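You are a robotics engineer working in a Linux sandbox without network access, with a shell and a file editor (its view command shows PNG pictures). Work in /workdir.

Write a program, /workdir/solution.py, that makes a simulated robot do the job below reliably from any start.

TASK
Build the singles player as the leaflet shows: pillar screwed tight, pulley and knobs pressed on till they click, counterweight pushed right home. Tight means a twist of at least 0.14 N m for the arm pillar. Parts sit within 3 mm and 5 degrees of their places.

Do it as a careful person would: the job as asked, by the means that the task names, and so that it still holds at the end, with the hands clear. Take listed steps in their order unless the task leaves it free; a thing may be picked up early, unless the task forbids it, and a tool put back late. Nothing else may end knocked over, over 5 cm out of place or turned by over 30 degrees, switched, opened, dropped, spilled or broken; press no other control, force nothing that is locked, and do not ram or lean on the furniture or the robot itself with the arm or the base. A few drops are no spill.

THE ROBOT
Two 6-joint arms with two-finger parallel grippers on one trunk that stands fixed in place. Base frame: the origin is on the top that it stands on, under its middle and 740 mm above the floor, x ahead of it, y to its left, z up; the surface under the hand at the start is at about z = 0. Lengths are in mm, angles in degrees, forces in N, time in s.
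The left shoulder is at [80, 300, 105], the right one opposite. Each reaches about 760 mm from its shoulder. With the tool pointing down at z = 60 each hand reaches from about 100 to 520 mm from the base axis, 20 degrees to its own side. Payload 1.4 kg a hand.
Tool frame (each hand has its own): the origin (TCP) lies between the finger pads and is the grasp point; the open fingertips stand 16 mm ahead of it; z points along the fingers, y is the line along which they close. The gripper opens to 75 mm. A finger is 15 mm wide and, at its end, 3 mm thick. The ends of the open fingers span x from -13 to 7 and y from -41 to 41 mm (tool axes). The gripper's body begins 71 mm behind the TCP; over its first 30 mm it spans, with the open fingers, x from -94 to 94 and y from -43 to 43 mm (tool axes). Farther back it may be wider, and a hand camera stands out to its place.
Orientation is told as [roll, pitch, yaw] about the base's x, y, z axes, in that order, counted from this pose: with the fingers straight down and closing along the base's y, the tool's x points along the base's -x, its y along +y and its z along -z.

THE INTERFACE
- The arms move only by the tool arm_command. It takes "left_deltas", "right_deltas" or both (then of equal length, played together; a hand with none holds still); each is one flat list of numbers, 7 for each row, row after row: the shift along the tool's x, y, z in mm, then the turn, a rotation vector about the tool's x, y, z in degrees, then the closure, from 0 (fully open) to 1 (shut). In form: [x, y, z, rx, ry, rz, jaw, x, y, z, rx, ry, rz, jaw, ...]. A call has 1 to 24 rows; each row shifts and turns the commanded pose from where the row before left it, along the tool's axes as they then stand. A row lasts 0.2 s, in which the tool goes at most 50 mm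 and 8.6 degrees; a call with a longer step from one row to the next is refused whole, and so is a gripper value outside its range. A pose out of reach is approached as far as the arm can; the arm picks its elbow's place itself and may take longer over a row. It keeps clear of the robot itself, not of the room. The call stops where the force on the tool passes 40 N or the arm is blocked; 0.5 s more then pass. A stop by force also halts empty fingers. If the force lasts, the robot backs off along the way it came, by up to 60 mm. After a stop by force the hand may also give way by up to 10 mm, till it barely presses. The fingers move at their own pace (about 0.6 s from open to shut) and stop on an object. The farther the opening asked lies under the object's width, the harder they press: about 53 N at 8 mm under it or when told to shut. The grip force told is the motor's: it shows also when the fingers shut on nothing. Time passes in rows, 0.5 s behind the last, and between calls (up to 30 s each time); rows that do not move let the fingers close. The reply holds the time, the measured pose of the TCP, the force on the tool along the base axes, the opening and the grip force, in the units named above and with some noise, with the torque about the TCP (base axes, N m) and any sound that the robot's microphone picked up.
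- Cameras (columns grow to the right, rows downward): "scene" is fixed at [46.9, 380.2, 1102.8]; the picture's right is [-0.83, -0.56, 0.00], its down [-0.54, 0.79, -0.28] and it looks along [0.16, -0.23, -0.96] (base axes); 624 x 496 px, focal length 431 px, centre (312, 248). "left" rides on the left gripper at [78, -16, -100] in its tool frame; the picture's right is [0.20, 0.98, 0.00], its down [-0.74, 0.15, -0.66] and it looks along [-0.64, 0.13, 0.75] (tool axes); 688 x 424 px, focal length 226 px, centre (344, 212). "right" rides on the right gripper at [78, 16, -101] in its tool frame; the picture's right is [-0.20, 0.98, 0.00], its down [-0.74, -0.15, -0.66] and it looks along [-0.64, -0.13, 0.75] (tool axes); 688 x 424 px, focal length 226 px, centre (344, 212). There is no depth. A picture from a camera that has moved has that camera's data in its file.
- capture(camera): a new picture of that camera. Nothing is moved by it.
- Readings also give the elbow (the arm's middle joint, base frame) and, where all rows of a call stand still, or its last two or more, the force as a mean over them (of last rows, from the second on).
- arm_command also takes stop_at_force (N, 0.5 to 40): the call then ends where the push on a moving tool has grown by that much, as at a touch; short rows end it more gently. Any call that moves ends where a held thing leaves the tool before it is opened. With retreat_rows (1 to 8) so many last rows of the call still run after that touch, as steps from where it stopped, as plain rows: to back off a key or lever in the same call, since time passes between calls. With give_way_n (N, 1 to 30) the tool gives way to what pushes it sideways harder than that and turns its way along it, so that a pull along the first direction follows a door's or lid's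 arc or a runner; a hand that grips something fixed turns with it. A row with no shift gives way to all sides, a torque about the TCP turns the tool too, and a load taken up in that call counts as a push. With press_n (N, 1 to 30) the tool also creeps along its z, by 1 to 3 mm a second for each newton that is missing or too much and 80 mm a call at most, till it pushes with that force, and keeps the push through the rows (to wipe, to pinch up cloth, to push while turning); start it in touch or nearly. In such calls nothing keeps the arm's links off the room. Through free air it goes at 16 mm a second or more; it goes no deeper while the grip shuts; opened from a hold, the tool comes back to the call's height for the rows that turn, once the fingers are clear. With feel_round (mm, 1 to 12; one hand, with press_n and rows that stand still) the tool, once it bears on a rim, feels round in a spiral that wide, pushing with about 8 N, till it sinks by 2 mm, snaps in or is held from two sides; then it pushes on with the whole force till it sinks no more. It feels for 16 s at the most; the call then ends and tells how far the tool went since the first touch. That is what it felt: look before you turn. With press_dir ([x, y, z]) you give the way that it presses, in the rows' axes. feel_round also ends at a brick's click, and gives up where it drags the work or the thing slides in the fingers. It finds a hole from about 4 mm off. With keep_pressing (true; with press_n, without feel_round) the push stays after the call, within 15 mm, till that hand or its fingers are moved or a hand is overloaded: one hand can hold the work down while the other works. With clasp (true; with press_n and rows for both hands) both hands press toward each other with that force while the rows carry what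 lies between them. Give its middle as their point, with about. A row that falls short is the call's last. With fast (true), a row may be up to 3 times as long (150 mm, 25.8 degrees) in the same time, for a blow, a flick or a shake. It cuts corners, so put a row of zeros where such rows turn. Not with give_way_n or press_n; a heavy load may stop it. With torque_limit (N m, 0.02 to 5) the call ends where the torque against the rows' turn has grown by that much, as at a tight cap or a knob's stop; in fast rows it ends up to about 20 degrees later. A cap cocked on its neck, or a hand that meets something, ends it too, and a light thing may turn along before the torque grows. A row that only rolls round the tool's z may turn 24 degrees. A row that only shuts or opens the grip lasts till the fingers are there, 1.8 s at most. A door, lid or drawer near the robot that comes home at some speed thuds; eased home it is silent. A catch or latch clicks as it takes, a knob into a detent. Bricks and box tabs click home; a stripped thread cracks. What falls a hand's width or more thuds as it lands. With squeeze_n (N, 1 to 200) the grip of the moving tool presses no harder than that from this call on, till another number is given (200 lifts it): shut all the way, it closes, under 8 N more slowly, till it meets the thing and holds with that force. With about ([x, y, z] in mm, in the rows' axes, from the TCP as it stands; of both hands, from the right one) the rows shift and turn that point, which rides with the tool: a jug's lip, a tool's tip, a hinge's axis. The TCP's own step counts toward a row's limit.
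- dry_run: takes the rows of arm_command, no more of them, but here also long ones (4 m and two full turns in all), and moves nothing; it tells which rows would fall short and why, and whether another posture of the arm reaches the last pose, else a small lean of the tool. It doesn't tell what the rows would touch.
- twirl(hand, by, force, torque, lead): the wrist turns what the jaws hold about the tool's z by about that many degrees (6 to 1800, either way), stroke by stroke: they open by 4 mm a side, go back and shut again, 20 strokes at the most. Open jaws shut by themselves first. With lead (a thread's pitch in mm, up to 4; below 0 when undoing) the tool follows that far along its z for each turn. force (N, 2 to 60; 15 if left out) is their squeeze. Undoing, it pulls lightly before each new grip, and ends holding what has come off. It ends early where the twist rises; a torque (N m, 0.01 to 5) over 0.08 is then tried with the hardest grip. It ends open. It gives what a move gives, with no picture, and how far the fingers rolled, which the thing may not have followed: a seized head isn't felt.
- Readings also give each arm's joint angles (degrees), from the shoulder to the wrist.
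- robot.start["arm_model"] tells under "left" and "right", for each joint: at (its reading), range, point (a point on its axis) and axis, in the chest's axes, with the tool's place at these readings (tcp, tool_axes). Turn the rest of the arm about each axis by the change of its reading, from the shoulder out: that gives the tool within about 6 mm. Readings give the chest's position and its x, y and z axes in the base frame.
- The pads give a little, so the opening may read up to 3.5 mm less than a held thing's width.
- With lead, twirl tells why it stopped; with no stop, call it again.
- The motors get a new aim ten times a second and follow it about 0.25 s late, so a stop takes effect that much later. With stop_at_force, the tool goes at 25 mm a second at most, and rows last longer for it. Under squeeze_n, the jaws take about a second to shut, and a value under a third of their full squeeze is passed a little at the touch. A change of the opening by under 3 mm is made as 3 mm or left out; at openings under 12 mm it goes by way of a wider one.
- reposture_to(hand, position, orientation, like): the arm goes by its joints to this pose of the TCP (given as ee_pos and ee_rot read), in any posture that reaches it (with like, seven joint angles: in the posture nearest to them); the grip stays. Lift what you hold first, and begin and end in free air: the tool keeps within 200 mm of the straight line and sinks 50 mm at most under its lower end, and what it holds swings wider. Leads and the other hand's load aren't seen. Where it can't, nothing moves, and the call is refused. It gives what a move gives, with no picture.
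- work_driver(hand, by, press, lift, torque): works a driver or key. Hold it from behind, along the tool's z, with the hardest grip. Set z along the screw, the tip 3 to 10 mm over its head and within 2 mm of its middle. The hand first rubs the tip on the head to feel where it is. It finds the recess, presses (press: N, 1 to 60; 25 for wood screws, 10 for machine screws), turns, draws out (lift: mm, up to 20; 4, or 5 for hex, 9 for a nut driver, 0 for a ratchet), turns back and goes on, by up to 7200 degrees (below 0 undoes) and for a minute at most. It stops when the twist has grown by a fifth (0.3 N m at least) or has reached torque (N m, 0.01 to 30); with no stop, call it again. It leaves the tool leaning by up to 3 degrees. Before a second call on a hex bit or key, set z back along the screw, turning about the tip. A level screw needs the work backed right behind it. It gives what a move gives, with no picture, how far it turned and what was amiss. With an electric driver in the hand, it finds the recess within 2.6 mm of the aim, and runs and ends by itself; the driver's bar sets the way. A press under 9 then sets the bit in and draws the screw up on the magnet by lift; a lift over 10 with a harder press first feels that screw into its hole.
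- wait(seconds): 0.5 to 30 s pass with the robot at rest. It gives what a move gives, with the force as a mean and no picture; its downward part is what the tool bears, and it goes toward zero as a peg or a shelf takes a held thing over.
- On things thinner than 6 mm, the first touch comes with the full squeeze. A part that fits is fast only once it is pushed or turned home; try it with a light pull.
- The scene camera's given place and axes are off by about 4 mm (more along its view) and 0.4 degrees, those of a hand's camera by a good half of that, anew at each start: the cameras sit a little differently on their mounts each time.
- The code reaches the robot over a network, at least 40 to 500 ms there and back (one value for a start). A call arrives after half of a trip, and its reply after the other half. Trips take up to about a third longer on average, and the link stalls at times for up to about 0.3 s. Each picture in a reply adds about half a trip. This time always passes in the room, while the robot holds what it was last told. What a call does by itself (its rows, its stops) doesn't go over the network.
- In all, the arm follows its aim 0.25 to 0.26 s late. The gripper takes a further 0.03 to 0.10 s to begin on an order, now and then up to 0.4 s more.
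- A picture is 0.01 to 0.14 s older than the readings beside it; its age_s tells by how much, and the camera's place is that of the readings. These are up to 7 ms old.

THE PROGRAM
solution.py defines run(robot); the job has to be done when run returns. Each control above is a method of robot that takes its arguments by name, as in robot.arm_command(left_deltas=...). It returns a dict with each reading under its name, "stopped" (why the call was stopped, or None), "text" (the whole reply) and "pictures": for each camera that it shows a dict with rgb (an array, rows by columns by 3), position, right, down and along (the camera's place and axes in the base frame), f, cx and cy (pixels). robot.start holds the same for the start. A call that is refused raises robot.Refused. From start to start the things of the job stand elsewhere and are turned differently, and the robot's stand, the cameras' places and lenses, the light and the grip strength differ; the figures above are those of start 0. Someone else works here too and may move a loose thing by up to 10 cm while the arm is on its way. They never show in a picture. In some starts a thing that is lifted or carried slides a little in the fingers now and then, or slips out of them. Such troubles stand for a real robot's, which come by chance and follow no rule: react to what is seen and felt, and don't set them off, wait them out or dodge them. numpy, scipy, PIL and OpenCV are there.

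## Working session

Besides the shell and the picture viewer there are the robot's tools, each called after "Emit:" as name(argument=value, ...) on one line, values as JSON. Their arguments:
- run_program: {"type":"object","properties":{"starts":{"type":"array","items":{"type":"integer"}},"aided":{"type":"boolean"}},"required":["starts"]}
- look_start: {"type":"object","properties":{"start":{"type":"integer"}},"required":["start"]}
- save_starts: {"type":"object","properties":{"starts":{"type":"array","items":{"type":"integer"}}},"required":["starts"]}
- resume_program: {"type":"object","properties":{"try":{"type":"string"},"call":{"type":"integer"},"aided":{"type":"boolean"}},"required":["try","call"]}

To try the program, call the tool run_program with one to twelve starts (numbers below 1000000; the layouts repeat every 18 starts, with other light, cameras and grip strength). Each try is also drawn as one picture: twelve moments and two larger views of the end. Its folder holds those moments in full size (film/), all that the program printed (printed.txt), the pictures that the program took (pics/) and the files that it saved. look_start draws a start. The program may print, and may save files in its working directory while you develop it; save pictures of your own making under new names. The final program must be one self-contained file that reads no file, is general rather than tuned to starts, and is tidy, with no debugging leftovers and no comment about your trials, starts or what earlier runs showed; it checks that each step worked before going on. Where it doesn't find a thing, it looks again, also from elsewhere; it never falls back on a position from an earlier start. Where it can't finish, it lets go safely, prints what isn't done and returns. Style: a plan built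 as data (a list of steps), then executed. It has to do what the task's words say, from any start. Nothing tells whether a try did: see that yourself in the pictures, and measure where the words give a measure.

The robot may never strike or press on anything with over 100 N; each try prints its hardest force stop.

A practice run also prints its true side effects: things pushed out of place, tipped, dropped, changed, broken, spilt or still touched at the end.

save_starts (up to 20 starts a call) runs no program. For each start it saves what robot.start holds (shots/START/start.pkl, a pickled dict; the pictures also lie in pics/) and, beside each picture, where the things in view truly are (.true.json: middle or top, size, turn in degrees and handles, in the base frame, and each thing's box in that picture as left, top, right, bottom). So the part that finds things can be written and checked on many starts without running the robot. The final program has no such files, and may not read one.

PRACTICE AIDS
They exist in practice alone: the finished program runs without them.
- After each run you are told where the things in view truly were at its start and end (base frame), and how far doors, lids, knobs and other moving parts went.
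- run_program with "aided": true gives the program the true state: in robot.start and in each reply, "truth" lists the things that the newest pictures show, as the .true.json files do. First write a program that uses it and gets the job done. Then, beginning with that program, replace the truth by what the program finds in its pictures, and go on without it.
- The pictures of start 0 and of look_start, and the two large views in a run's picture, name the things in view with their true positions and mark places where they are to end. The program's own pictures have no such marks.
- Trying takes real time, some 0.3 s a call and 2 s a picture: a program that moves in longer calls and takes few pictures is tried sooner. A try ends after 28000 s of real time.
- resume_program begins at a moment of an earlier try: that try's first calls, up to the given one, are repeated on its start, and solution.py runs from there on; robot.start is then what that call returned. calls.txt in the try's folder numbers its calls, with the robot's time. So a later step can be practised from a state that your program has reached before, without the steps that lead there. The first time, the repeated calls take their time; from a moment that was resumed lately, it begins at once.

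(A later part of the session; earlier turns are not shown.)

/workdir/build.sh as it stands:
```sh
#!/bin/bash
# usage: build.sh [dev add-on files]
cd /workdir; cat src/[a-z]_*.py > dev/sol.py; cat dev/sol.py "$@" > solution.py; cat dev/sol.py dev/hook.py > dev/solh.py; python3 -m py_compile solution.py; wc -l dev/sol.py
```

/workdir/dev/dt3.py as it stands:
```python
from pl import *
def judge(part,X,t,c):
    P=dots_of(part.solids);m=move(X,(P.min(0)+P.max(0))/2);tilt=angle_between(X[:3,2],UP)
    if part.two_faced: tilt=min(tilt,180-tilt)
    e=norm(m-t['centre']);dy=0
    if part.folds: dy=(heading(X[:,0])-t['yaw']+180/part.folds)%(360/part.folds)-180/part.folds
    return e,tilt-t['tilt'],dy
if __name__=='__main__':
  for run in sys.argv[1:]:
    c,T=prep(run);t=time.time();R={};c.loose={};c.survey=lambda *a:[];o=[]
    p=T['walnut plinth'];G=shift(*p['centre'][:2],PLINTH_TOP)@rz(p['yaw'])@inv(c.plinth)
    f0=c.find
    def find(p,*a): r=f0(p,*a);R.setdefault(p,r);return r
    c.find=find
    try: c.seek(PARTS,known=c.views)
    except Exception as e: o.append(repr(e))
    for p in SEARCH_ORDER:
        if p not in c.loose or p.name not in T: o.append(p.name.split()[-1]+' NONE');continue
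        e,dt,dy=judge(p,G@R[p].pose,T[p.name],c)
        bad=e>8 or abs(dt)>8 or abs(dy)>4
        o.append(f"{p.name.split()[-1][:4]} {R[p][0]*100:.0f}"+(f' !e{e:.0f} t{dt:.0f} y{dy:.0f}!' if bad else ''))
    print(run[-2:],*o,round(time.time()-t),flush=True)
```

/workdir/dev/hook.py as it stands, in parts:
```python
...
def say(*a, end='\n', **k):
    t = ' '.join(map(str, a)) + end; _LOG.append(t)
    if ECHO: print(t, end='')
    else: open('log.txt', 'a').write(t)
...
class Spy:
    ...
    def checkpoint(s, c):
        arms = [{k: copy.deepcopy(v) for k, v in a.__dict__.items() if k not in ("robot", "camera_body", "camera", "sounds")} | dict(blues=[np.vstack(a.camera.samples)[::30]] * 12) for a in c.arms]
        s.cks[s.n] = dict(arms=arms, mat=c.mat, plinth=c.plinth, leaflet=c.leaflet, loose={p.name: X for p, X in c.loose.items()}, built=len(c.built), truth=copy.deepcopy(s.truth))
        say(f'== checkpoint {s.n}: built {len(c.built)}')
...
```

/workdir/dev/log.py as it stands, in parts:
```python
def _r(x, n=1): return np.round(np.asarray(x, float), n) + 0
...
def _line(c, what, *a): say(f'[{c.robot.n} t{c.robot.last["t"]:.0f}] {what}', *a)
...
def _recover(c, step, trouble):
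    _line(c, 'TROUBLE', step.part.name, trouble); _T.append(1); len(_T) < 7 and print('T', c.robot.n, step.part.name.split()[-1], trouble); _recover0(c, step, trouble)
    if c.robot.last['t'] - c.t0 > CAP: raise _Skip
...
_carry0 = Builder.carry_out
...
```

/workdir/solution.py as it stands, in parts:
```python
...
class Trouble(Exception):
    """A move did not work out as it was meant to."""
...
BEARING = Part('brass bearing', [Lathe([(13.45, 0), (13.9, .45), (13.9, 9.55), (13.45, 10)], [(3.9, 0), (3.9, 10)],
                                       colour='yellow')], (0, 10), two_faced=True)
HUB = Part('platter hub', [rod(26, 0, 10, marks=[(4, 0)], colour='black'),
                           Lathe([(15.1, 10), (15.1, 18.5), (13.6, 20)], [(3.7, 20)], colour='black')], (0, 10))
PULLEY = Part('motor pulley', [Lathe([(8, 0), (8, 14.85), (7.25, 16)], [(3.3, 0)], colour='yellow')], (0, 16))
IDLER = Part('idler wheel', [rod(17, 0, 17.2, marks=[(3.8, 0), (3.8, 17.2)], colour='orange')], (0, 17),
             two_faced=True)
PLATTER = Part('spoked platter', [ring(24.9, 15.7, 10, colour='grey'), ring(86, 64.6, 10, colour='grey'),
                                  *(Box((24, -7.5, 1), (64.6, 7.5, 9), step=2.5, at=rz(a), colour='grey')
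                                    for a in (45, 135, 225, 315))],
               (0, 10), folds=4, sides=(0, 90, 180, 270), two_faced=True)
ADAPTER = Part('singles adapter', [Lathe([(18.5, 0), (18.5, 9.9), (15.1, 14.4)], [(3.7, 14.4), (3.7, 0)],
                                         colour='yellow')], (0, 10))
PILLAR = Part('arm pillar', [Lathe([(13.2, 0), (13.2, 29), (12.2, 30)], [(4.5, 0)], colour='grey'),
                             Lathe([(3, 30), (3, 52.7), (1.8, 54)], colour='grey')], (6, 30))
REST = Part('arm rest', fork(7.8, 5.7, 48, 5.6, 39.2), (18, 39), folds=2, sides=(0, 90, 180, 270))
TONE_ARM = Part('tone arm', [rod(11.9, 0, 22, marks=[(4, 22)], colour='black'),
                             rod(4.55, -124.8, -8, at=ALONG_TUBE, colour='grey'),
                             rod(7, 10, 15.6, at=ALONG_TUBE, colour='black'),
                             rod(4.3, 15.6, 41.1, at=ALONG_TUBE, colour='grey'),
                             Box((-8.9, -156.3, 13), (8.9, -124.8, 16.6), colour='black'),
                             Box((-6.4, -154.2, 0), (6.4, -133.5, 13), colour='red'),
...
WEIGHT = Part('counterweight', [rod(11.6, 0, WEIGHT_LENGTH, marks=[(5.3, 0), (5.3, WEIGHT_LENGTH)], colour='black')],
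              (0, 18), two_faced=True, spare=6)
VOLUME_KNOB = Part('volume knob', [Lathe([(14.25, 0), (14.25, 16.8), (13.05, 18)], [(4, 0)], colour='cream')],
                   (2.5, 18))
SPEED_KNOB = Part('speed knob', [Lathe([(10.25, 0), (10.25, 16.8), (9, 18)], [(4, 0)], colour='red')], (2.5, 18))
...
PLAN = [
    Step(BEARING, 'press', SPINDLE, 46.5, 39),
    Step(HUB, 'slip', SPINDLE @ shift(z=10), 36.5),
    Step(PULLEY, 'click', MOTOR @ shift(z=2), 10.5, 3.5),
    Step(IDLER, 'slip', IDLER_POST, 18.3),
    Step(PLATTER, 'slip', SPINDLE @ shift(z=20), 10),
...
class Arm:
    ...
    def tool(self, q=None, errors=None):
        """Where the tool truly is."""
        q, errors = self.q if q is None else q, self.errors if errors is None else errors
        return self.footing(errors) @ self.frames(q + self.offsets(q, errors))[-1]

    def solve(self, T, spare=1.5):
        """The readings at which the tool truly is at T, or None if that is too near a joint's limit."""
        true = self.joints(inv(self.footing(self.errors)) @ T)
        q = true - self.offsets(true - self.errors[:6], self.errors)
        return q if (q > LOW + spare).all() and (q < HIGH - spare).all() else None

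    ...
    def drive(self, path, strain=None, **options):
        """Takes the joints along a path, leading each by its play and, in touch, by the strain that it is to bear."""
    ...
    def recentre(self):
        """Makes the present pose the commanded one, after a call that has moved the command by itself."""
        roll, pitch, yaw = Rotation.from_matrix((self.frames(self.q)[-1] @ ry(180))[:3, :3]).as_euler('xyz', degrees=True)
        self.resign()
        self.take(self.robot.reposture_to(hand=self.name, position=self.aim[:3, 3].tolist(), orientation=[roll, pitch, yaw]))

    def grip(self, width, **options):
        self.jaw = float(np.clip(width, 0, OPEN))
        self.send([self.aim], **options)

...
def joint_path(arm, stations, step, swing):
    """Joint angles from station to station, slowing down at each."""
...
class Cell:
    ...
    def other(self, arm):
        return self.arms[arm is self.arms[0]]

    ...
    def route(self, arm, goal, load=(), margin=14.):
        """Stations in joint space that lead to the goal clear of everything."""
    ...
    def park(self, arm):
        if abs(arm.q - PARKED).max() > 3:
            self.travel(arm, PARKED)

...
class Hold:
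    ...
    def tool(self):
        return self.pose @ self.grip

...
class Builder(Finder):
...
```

```bash
cd /workdir; export OMP_NUM_THREADS=1 OPENBLAS_NUM_THREADS=1; ./build.sh dev/hook.py dev/log.py; ls dev/prep; cat dev/pl.py | head -30; (cd dev; timeout 550 python3 dt3.py $(ls prep | sed 's/.pkl//' | head -9) > /tmp/dt3.out 2>&1 &) ; timeout 550 python3 dev/s9.py 0 1 2 3 4 5 6 7 8 9 10 11 12 13 14 15 16 17 2>&1 | cut -c1-330; cat /tmp/dt3.out
```

```text
2100 dev/sol.py
017_start27.pkl
017_start28.pkl
017_start29.pkl
017_start30.pkl
017_start31.pkl
017_start32.pkl
017_start33.pkl
017_start34.pkl
017_start35.pkl
020_start36.pkl
020_start37.pkl
020_start38.pkl
020_start40.pkl
020_start41.pkl
020_start42.pkl
020_start43.pkl
020_start44.pkl
020_start45.pkl
from pv import *
import pickle,glob,time
pal=np.array([(120,170,200),(200,130,80),(40,70,120),(255,255,255),(150,150,150),(0,0,0),(0,0,255),(0,128,255),(0,255,255),(190,230,240)],np.uint8)
def prep(run):
    d=pickle.load(open(f'/workdir/dev/prep/{run}.pkl','rb'))
    class F: start=pickle.load(open('/workdir/shots/0/start.pkl','rb'));Refused=Exception
    c=Builder(F);c.plinth,c.mat,c.leaflet=d['plinth'],d['mat'],d['leaflet']
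    for a,(e,m) in zip(c.arms,d['arms']): a.errors,a.mount=e,m
    for r in d['views']:
        arm=c.arms[r['arm']=='right']
        v=View(dict(rgb=r['rgb'],position=[0,0,0],right=[1,0,0],down=[0,1,0],along=[0,0,1],f=r['f'],cx=r['centre'][0]+.5,cy=r['centre'][1]+.5));v.T=arm.frames(r['q'])[-1]@arm.rated_mount;v.names=arm.camera.colour_names(v)
        hand,links=c.other(arm).body(PARKED);v.beside=[]
        for s,at in zip(hand+links,r['beside']): s=copy.copy(s);s.at=at;s.centre=move(at,s.middle);v.beside.append(s)
        v.arm,v.q,v.width=arm,r['q'],r['width'];arm.aim_view(v);c.views.append(v)
    return c,d['truth']
if __name__=='__main__':
    c,T=prep(sys.argv[1]);ims=[]
    for k in map(int,sys.argv[2:]):
        v=c.views[k];ims+=[v.rgb[...,::-1],pal[v.names]]
    print([v.arm.name[0] for v in c.views],[a.camera.mat_tone(0,0) for a in c.arms])
    sheet(ims,2)
0 beari:L-23/7 hub:L-7/-7 pulle:L-7/-7 wheel:L-15/-15 platt:L-7/-7 adapt:L-7/-7 pilla:R-45/45+l-7x11 rest:R-15/-15 arm:L-15/-15 count:L-23/-23+l-20 knob:R-15/-15 knob:L-38/-38 5
1 beari:L-7/-7 hub:L-7/-7 pulle:L-7/-7 wheel:L-7/-7 platt:L-15/-15 adapt:L-7/-7 pilla:L-15/-15@171,11>R-45/37@160,0>L-7/-7+l0x11 rest:L-45/-45 arm:L-15/-15 count:L-8/-8+l-10 knob:L-15/-15 knob:R-15/-15 11
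2 beari:R-7/-7 hub:R-7/-7 pulle:R-7/-7 wheel:R-7/-7 platt:R-15/-15 adapt:R0/0 pilla:R-8/-8@359,-461>R22/-52@250,-570>R-7/-7+r0x11 rest:R-7/-7 arm:R-7/-7 count:R-8/-8+r0 knob:R-7/-7 knob:R-7/-7 11
3 beari:L25/37@220,570>L-7/-7 hub:L-7/-7 pulle:L0/-15@168,600>L38/-53 wheel:R-15/-15 platt:L-7/-7 adapt:L-7/-7 pilla:R-30/44@100,0>L-7/-7+l0x11 rest:R-23/-23 arm:L-15/-15 count:R0/0@199,0>R-15/-15+l0 knob:R-30/-30 knob:R-7/-7@190,0>L-7/-7 14
4 beari:L-7/-7 hub:L-7/-7 pulle:L-7/-7 wheel:L-18/0 platt:L-7/-7 adapt:L-7/-7 pilla:R-45/45+l-7x11 rest:R-15/-15 arm:L-15/-15 count:L-23/-23+l-20 knob:R-15/-15 knob:R-38/-38 5
5 beari:L-7/-7 hub:L-7/-7 pulle:L-7/-7 wheel:R-15/-15 platt:L-7/-7 adapt:R-7/-7 pilla:R-30/-30@291,-529>R38/-53+r0x11 rest:R-7/-7 arm:R-15/-15 count:R-15/-15+r-10 knob:R-7/-7 knob:R-7/-7 10
6 beari:L-7/-7 hub:L-7/-7 pulle:L-7/-7 wheel:L-7/-7 platt:L-7/-7 adapt:R-4/22 pilla:R-30/44@160,-60>L-15/-15+l-7x11 rest:R-23/-23 arm:R-38/-38 count:R-23/-19+l-20 knob:R-15/-15 knob:R-7/-7 8
7 beari:R-15/-15 hub:L-7/-7 pulle:L-7/-7 wheel:L-23/0 platt:L-15/-15 adapt:L0/-15 pilla:R-15/-15@351,-469>R38/-53+r0x11 rest:R-7/-7 arm:R-15/-15 count:R-15/-15+r-10 knob:R-7/-7 knob:R-15/-15 10
8 beari:R-7/-7 hub:R-7/-7 pulle:R-7/-7 wheel:R-7/-7 platt:R-30/-30 adapt:R-7/-7 pilla:R-29/44@340,-450>R-7/-7+r0x11 rest:R-15/-15 arm:R-7/-7 count:R7/7+r0 knob:R-7/-7 knob:R-7/-7 7
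9 beari:L-7/-7 hub:L-7/-7 pulle:L-7/-7 wheel:L-7/-7 platt:L-7/-7 adapt:L-22/-7 pilla:R-38/52+r-7x11 rest:R-7/-7 arm:R7/7 count:R-23/-23+r-20 knob:R-7/-7 knob:R-23/-23 6
10 beari:L-7/-7 hub:L-7/-7 pulle: wheel:L-16/0 platt:L-15/-15 adapt:L-7/-7 pilla:R-38/52+l0x11 rest:R-23/-23 arm:L-23/-23 count:L-23/-23+l0 knob:L-30/-30 knob:L-38/-38 6
11 beari:R-7/-7 hub:R-7/-7 pulle:R-7/-7 wheel:R-7/-7 platt:R-30/-30 adapt:R-7/-7 pilla:R-7/-7@295,-510>R-45/45+r0x11 rest:R-15/-15 arm:R-23/-23 count:R-8/-8+r0 knob:R-7/-7 knob:R-15/-15 10
12 beari:L-7/-7 hub:L-7/-7 pulle:L-7/-7 wheel:L-7/-7 platt:L-7/-7 adapt:L-7/-7 pilla:L-29/52@250,-30>L-15/-15+l-7x11 rest:R-15/-15 arm:L-15/-15 count:L-23/-23+l-20 knob:R-15/-15 knob:R-38/-38 8
13 beari:L-7/-7 hub:L-7/-7 pulle:L-7/-7 wheel:L-7/-7 platt:L-7/-7 adapt:L-7/-7 pilla:R-38/36@160,0>L-7/-7+l0x11 rest:R-15/-15@220,0>L-15/-15 arm:L-15/-15 count:L-15/-15+l-10 knob:L-15/-15 knob:L-23/-23 6
14 beari:L-17/7 hub: pulle:L-7/-7 wheel:L-7/-7 platt:L-15/-15 adapt:L-7/-7 pilla:L-38/52+l0x11 rest:L-45/-45 arm:L-7/-7 count:L-8/-8+l0 knob:L-15/-15 knob:L-23/-23 5
15 beari:L-7/-7 hub:L-7/-7 pulle:L-7/-7 wheel:L-15/-15 platt:L-15/-15 adapt:L-7/-7 pilla:R-7/-7@171,11>R-45/37@160,0>L-15/-15+l-7x11 rest:R-45/-45 arm:L-23/-23 count:L-15/-14+l-10 knob:R-23/-23 knob:R-7/-7 13
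16 beari:L-7/-7 hub:L-8/0 pulle:L-7/-7 wheel:L-7/-7 platt:L-15/-15 adapt:L-7/-7 pilla:L-38/52+l0x11 rest:R-30/-30 arm:L-15/-15 count:L-15/-15+l-10 knob:L-15/-15 knob:L-23/-23 5
17 beari:L-7/-7 hub:L-7/-7 pulle:L-7/-7 wheel:L-7/-7 platt:L-7/-7 adapt:L-7/-7 pilla:R-45/45+l0x11 rest:R-7/-7 arm:R-15/-15 count:R-23/-23+l-10 knob:R-7/-7 knob:R-30/-30 7
27 plat 80 arm 84 hub 75 adap 89 whee 86 bear 88 knob 83 knob 91 pull 83 rest 65 !e5 t0 y88! coun 78 pill 80 19
28 plat 83 arm 81 hub 82 adap 84 whee 81 bear 87 knob 81 knob 88 pull 83 rest 84 coun 77 pill 74 13
29 plat 89 arm 82 hub 84 adap 83 whee 81 bear 89 knob 89 knob 89 pull 88 rest 73 coun 73 pill 85 19
30 plat 75 arm 76 hub 69 adap 83 whee 84 bear 77 knob 85 knob 91 pull 82 rest 76 !e0 t0 y20! coun 78 pill 70 42
31 plat 84 arm 85 hub 84 adap 87 whee 89 bear 89 knob 89 knob 91 pull 88 rest 84 !e3 t0 y10! coun 81 pill 73 18
32 plat 82 arm 80 hub 78 adap 86 whee 84 bear 81 knob 82 knob 84 pull 87 rest 82 coun 69 pill 77 9
```

```bash
cd /workdir; cat /tmp/dt3.out | tail -3; cat > dev/drop.py <<'E'

# ======== development: lets parts fall on purpose to try the recovery
CAP = 750
_DROPS = {PLATTER: 2, PILLAR: 2, TONE_ARM: 1}; _ARMED = []; _RNG = []
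_reach0 = Builder.reach
def _reach(c, arm, T, load=()):
    if not _RNG:
        _RNG.append(np.random.default_rng(int(abs(c.plinth[0, 3] * 1000))))
        _DROPS[[BEARING, HUB, PULLEY, IDLER, ADAPTER, REST, WEIGHT, VOLUME_KNOB, SPEED_KNOB][_RNG[0].integers(9)]] = 1
    part = PLAN[len(c.built)].part if len(c.built) < 12 else None
    part = _NOW[-1]
    if not len(load) or not _DROPS.get(part): return _reach0(c, arm, T, load)
    _DROPS[part] -= 1
    q = arm.solve(T, .5); c.park(c.other(arm)); path = joint_path(arm, c.route(arm, q, load), 36, 7)
    k = int(_RNG[0].integers(1, len(path)))
    if arm.drive(path[:k]):
        arm.jaw = arm.width + 8; arm.drive(path[k:k + 3]); arm.grip(0); arm.recentre()
    _line(c, 'DROPPED', part.name, k, 'of', len(path), _r(arm.tool()[:3, 3], 0)); raise Trouble('dropped on purpose')
Builder.reach = _reach
_NOW = []
def _carry2(c, step):
    _NOW.append(step.part); c.robot.checkpoint(c); c.t0 = c.robot.last['t']
    needs = {HUB: [0], PLATTER: [1], ADAPTER: [4], TONE_ARM: [6, 7], WEIGHT: [8]}.get(step.part, [])
    if any(PLAN[i] not in c.built for i in needs) or c.t0 > 3000: return print('LEFT OUT', step.part.name)
    try: _carry0(c, step)
    except (_Skip, Trouble) as e:
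        print('FAILED', step.part.name, e); say('FAILED', step.part.name, e)
        if c.held: raise Trouble('held')
Builder.carry_out = _carry2
E
sed -i '/part = PLAN\[len(c.built)\].part if/d' dev/drop.py; sed -i "s/len(_T) < 7 and print/'purpose' not in str(trouble) and len(_T) < 14 and print/" dev/log.py; ./build.sh dev/hook.py dev/log.py dev/drop.py; python3 -c "
import importlib.util,sys
s=importlib.util.spec_from_file_location('x','solution.py');m=importlib.util.module_from_spec(s);sys.modules['x']=m;s.loader.exec_module(m);print('ok')"
```

```text
30 plat 75 arm 76 hub 69 adap 83 whee 84 bear 77 knob 85 knob 91 pull 82 rest 76 !e0 t0 y20! coun 78 pill 70 42
31 plat 84 arm 85 hub 84 adap 87 whee 89 bear 89 knob 89 knob 91 pull 88 rest 84 !e3 t0 y10! coun 81 pill 73 18
32 plat 82 arm 80 hub 78 adap 86 whee 84 bear 81 knob 82 knob 84 pull 87 rest 82 coun 69 pill 77 9
2100 dev/sol.py
ok
```

```bash
cd /workdir; cat > dev/lint.py <<'E'
import ast,sys,builtins,re
src=open(sys.argv[1]).read();t=ast.parse(src)
stored=set(dir(builtins));loaded=set();attrs_def=set();attrs_use=set()
for n in ast.walk(t):
    if isinstance(n,ast.Name): (loaded if isinstance(n.ctx,ast.Load) else stored).add(n.id)
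    elif isinstance(n,(ast.FunctionDef,ast.ClassDef)): stored.add(n.name);attrs_def.add(n.name)
    elif isinstance(n,ast.arg): stored.add(n.arg)
    elif isinstance(n,ast.alias): stored.add((n.asname or n.name).split('.')[0])
    elif isinstance(n,ast.ExceptHandler) and n.name: stored.add(n.name)
    elif isinstance(n,ast.Attribute): (attrs_use if isinstance(n.ctx,ast.Load) else attrs_def).add(n.attr)
    if isinstance(n,ast.AnnAssign): attrs_def.add(n.target.id)
print('undefined',loaded-stored)
print('unused',sorted((stored|attrs_def)-set(dir(builtins))-loaded-attrs_use))
own={n.attr for n in ast.walk(t) if isinstance(n,ast.Attribute) and isinstance(n.value,ast.Name) and n.value.id in('self','arm','cell','part','step','hold','view','builder')}
print('attributes never set',sorted(own-attrs_def))
print('long lines',[i+1 for i,l in enumerate(src.split('\n')) if len(l)>125])
E
python3 dev/lint.py dev/sol.py; tail -3 solution.py
```

```text
undefined set()
unused ['_', 'angle_between']
attributes never set ['LEVELS', 'PITCH']
long lines []
        print('FAILED', step.part.name, e); say('FAILED', step.part.name, e)
        if c.held: raise Trouble('held')
Builder.carry_out = _carry2
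```

```bash
cd /workdir && ls && wc -l src/* && cat dev/drop.py && cat build.sh && ls runs | tail -15
```

```text
__pycache__
build.sh
dev
pics
runs
shots
solution.py
src
start0
   275 src/a_geom.py
   141 src/b_kit.py
   204 src/c_sight.py
   309 src/d_arm.py
   300 src/e_cell.py
   229 src/f_find.py
   228 src/g_plan.py
   414 src/h_job.py
  2100 total

# ======== development: lets parts fall on purpose to try the recovery
CAP = 750
_DROPS = {PLATTER: 2, PILLAR: 2, TONE_ARM: 1}; _ARMED = []; _RNG = []
_reach0 = Builder.reach
def _reach(c, arm, T, load=()):
    if not _RNG:
        _RNG.append(np.random.default_rng(int(abs(c.plinth[0, 3] * 1000))))
        _DROPS[[BEARING, HUB, PULLEY, IDLER, ADAPTER, REST, WEIGHT, VOLUME_KNOB, SPEED_KNOB][_RNG[0].integers(9)]] = 1
    part = _NOW[-1]
    if not len(load) or not _DROPS.get(part): return _reach0(c, arm, T, load)
    _DROPS[part] -= 1
    q = arm.solve(T, .5); c.park(c.other(arm)); path = joint_path(arm, c.route(arm, q, load), 36, 7)
    k = int(_RNG[0].integers(1, len(path)))
    if arm.drive(path[:k]):
        arm.jaw = arm.width + 8; arm.drive(path[k:k + 3]); arm.grip(0); arm.recentre()
    _line(c, 'DROPPED', part.name, k, 'of', len(path), _r(arm.tool()[:3, 3], 0)); raise Trouble('dropped on purpose')
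Builder.reach = _reach
_NOW = []
def _carry2(c, step):
    _NOW.append(step.part); c.robot.checkpoint(c); c.t0 = c.robot.last['t']
    needs = {HUB: [0], PLATTER: [1], ADAPTER: [4], TONE_ARM: [6, 7], WEIGHT: [8]}.get(step.part, [])
    if any(PLAN[i] not in c.built for i in needs) or c.t0 > 3000: return print('LEFT OUT', step.part.name)
    try: _carry0(c, step)
    except (_Skip, Trouble) as e:
        print('FAILED', step.part.name, e); say('FAILED', step.part.name, e)
        if c.held: raise Trouble('held')
Builder.carry_out = _carry2
#!/bin/bash
# usage: build.sh [dev add-on files]
cd /workdir; cat src/[a-z]_*.py > dev/sol.py; cat dev/sol.py "$@" > solution.py; cat dev/sol.py dev/hook.py > dev/solh.py; python3 -m py_compile solution.py; wc -l dev/sol.py
020_start44
020_start45
021_start3
022_start46
022_start47
022_start48
022_start49
022_start50
022_start51
022_start52
022_start53
022_start54
022_start55
022_start56
022_start57
```

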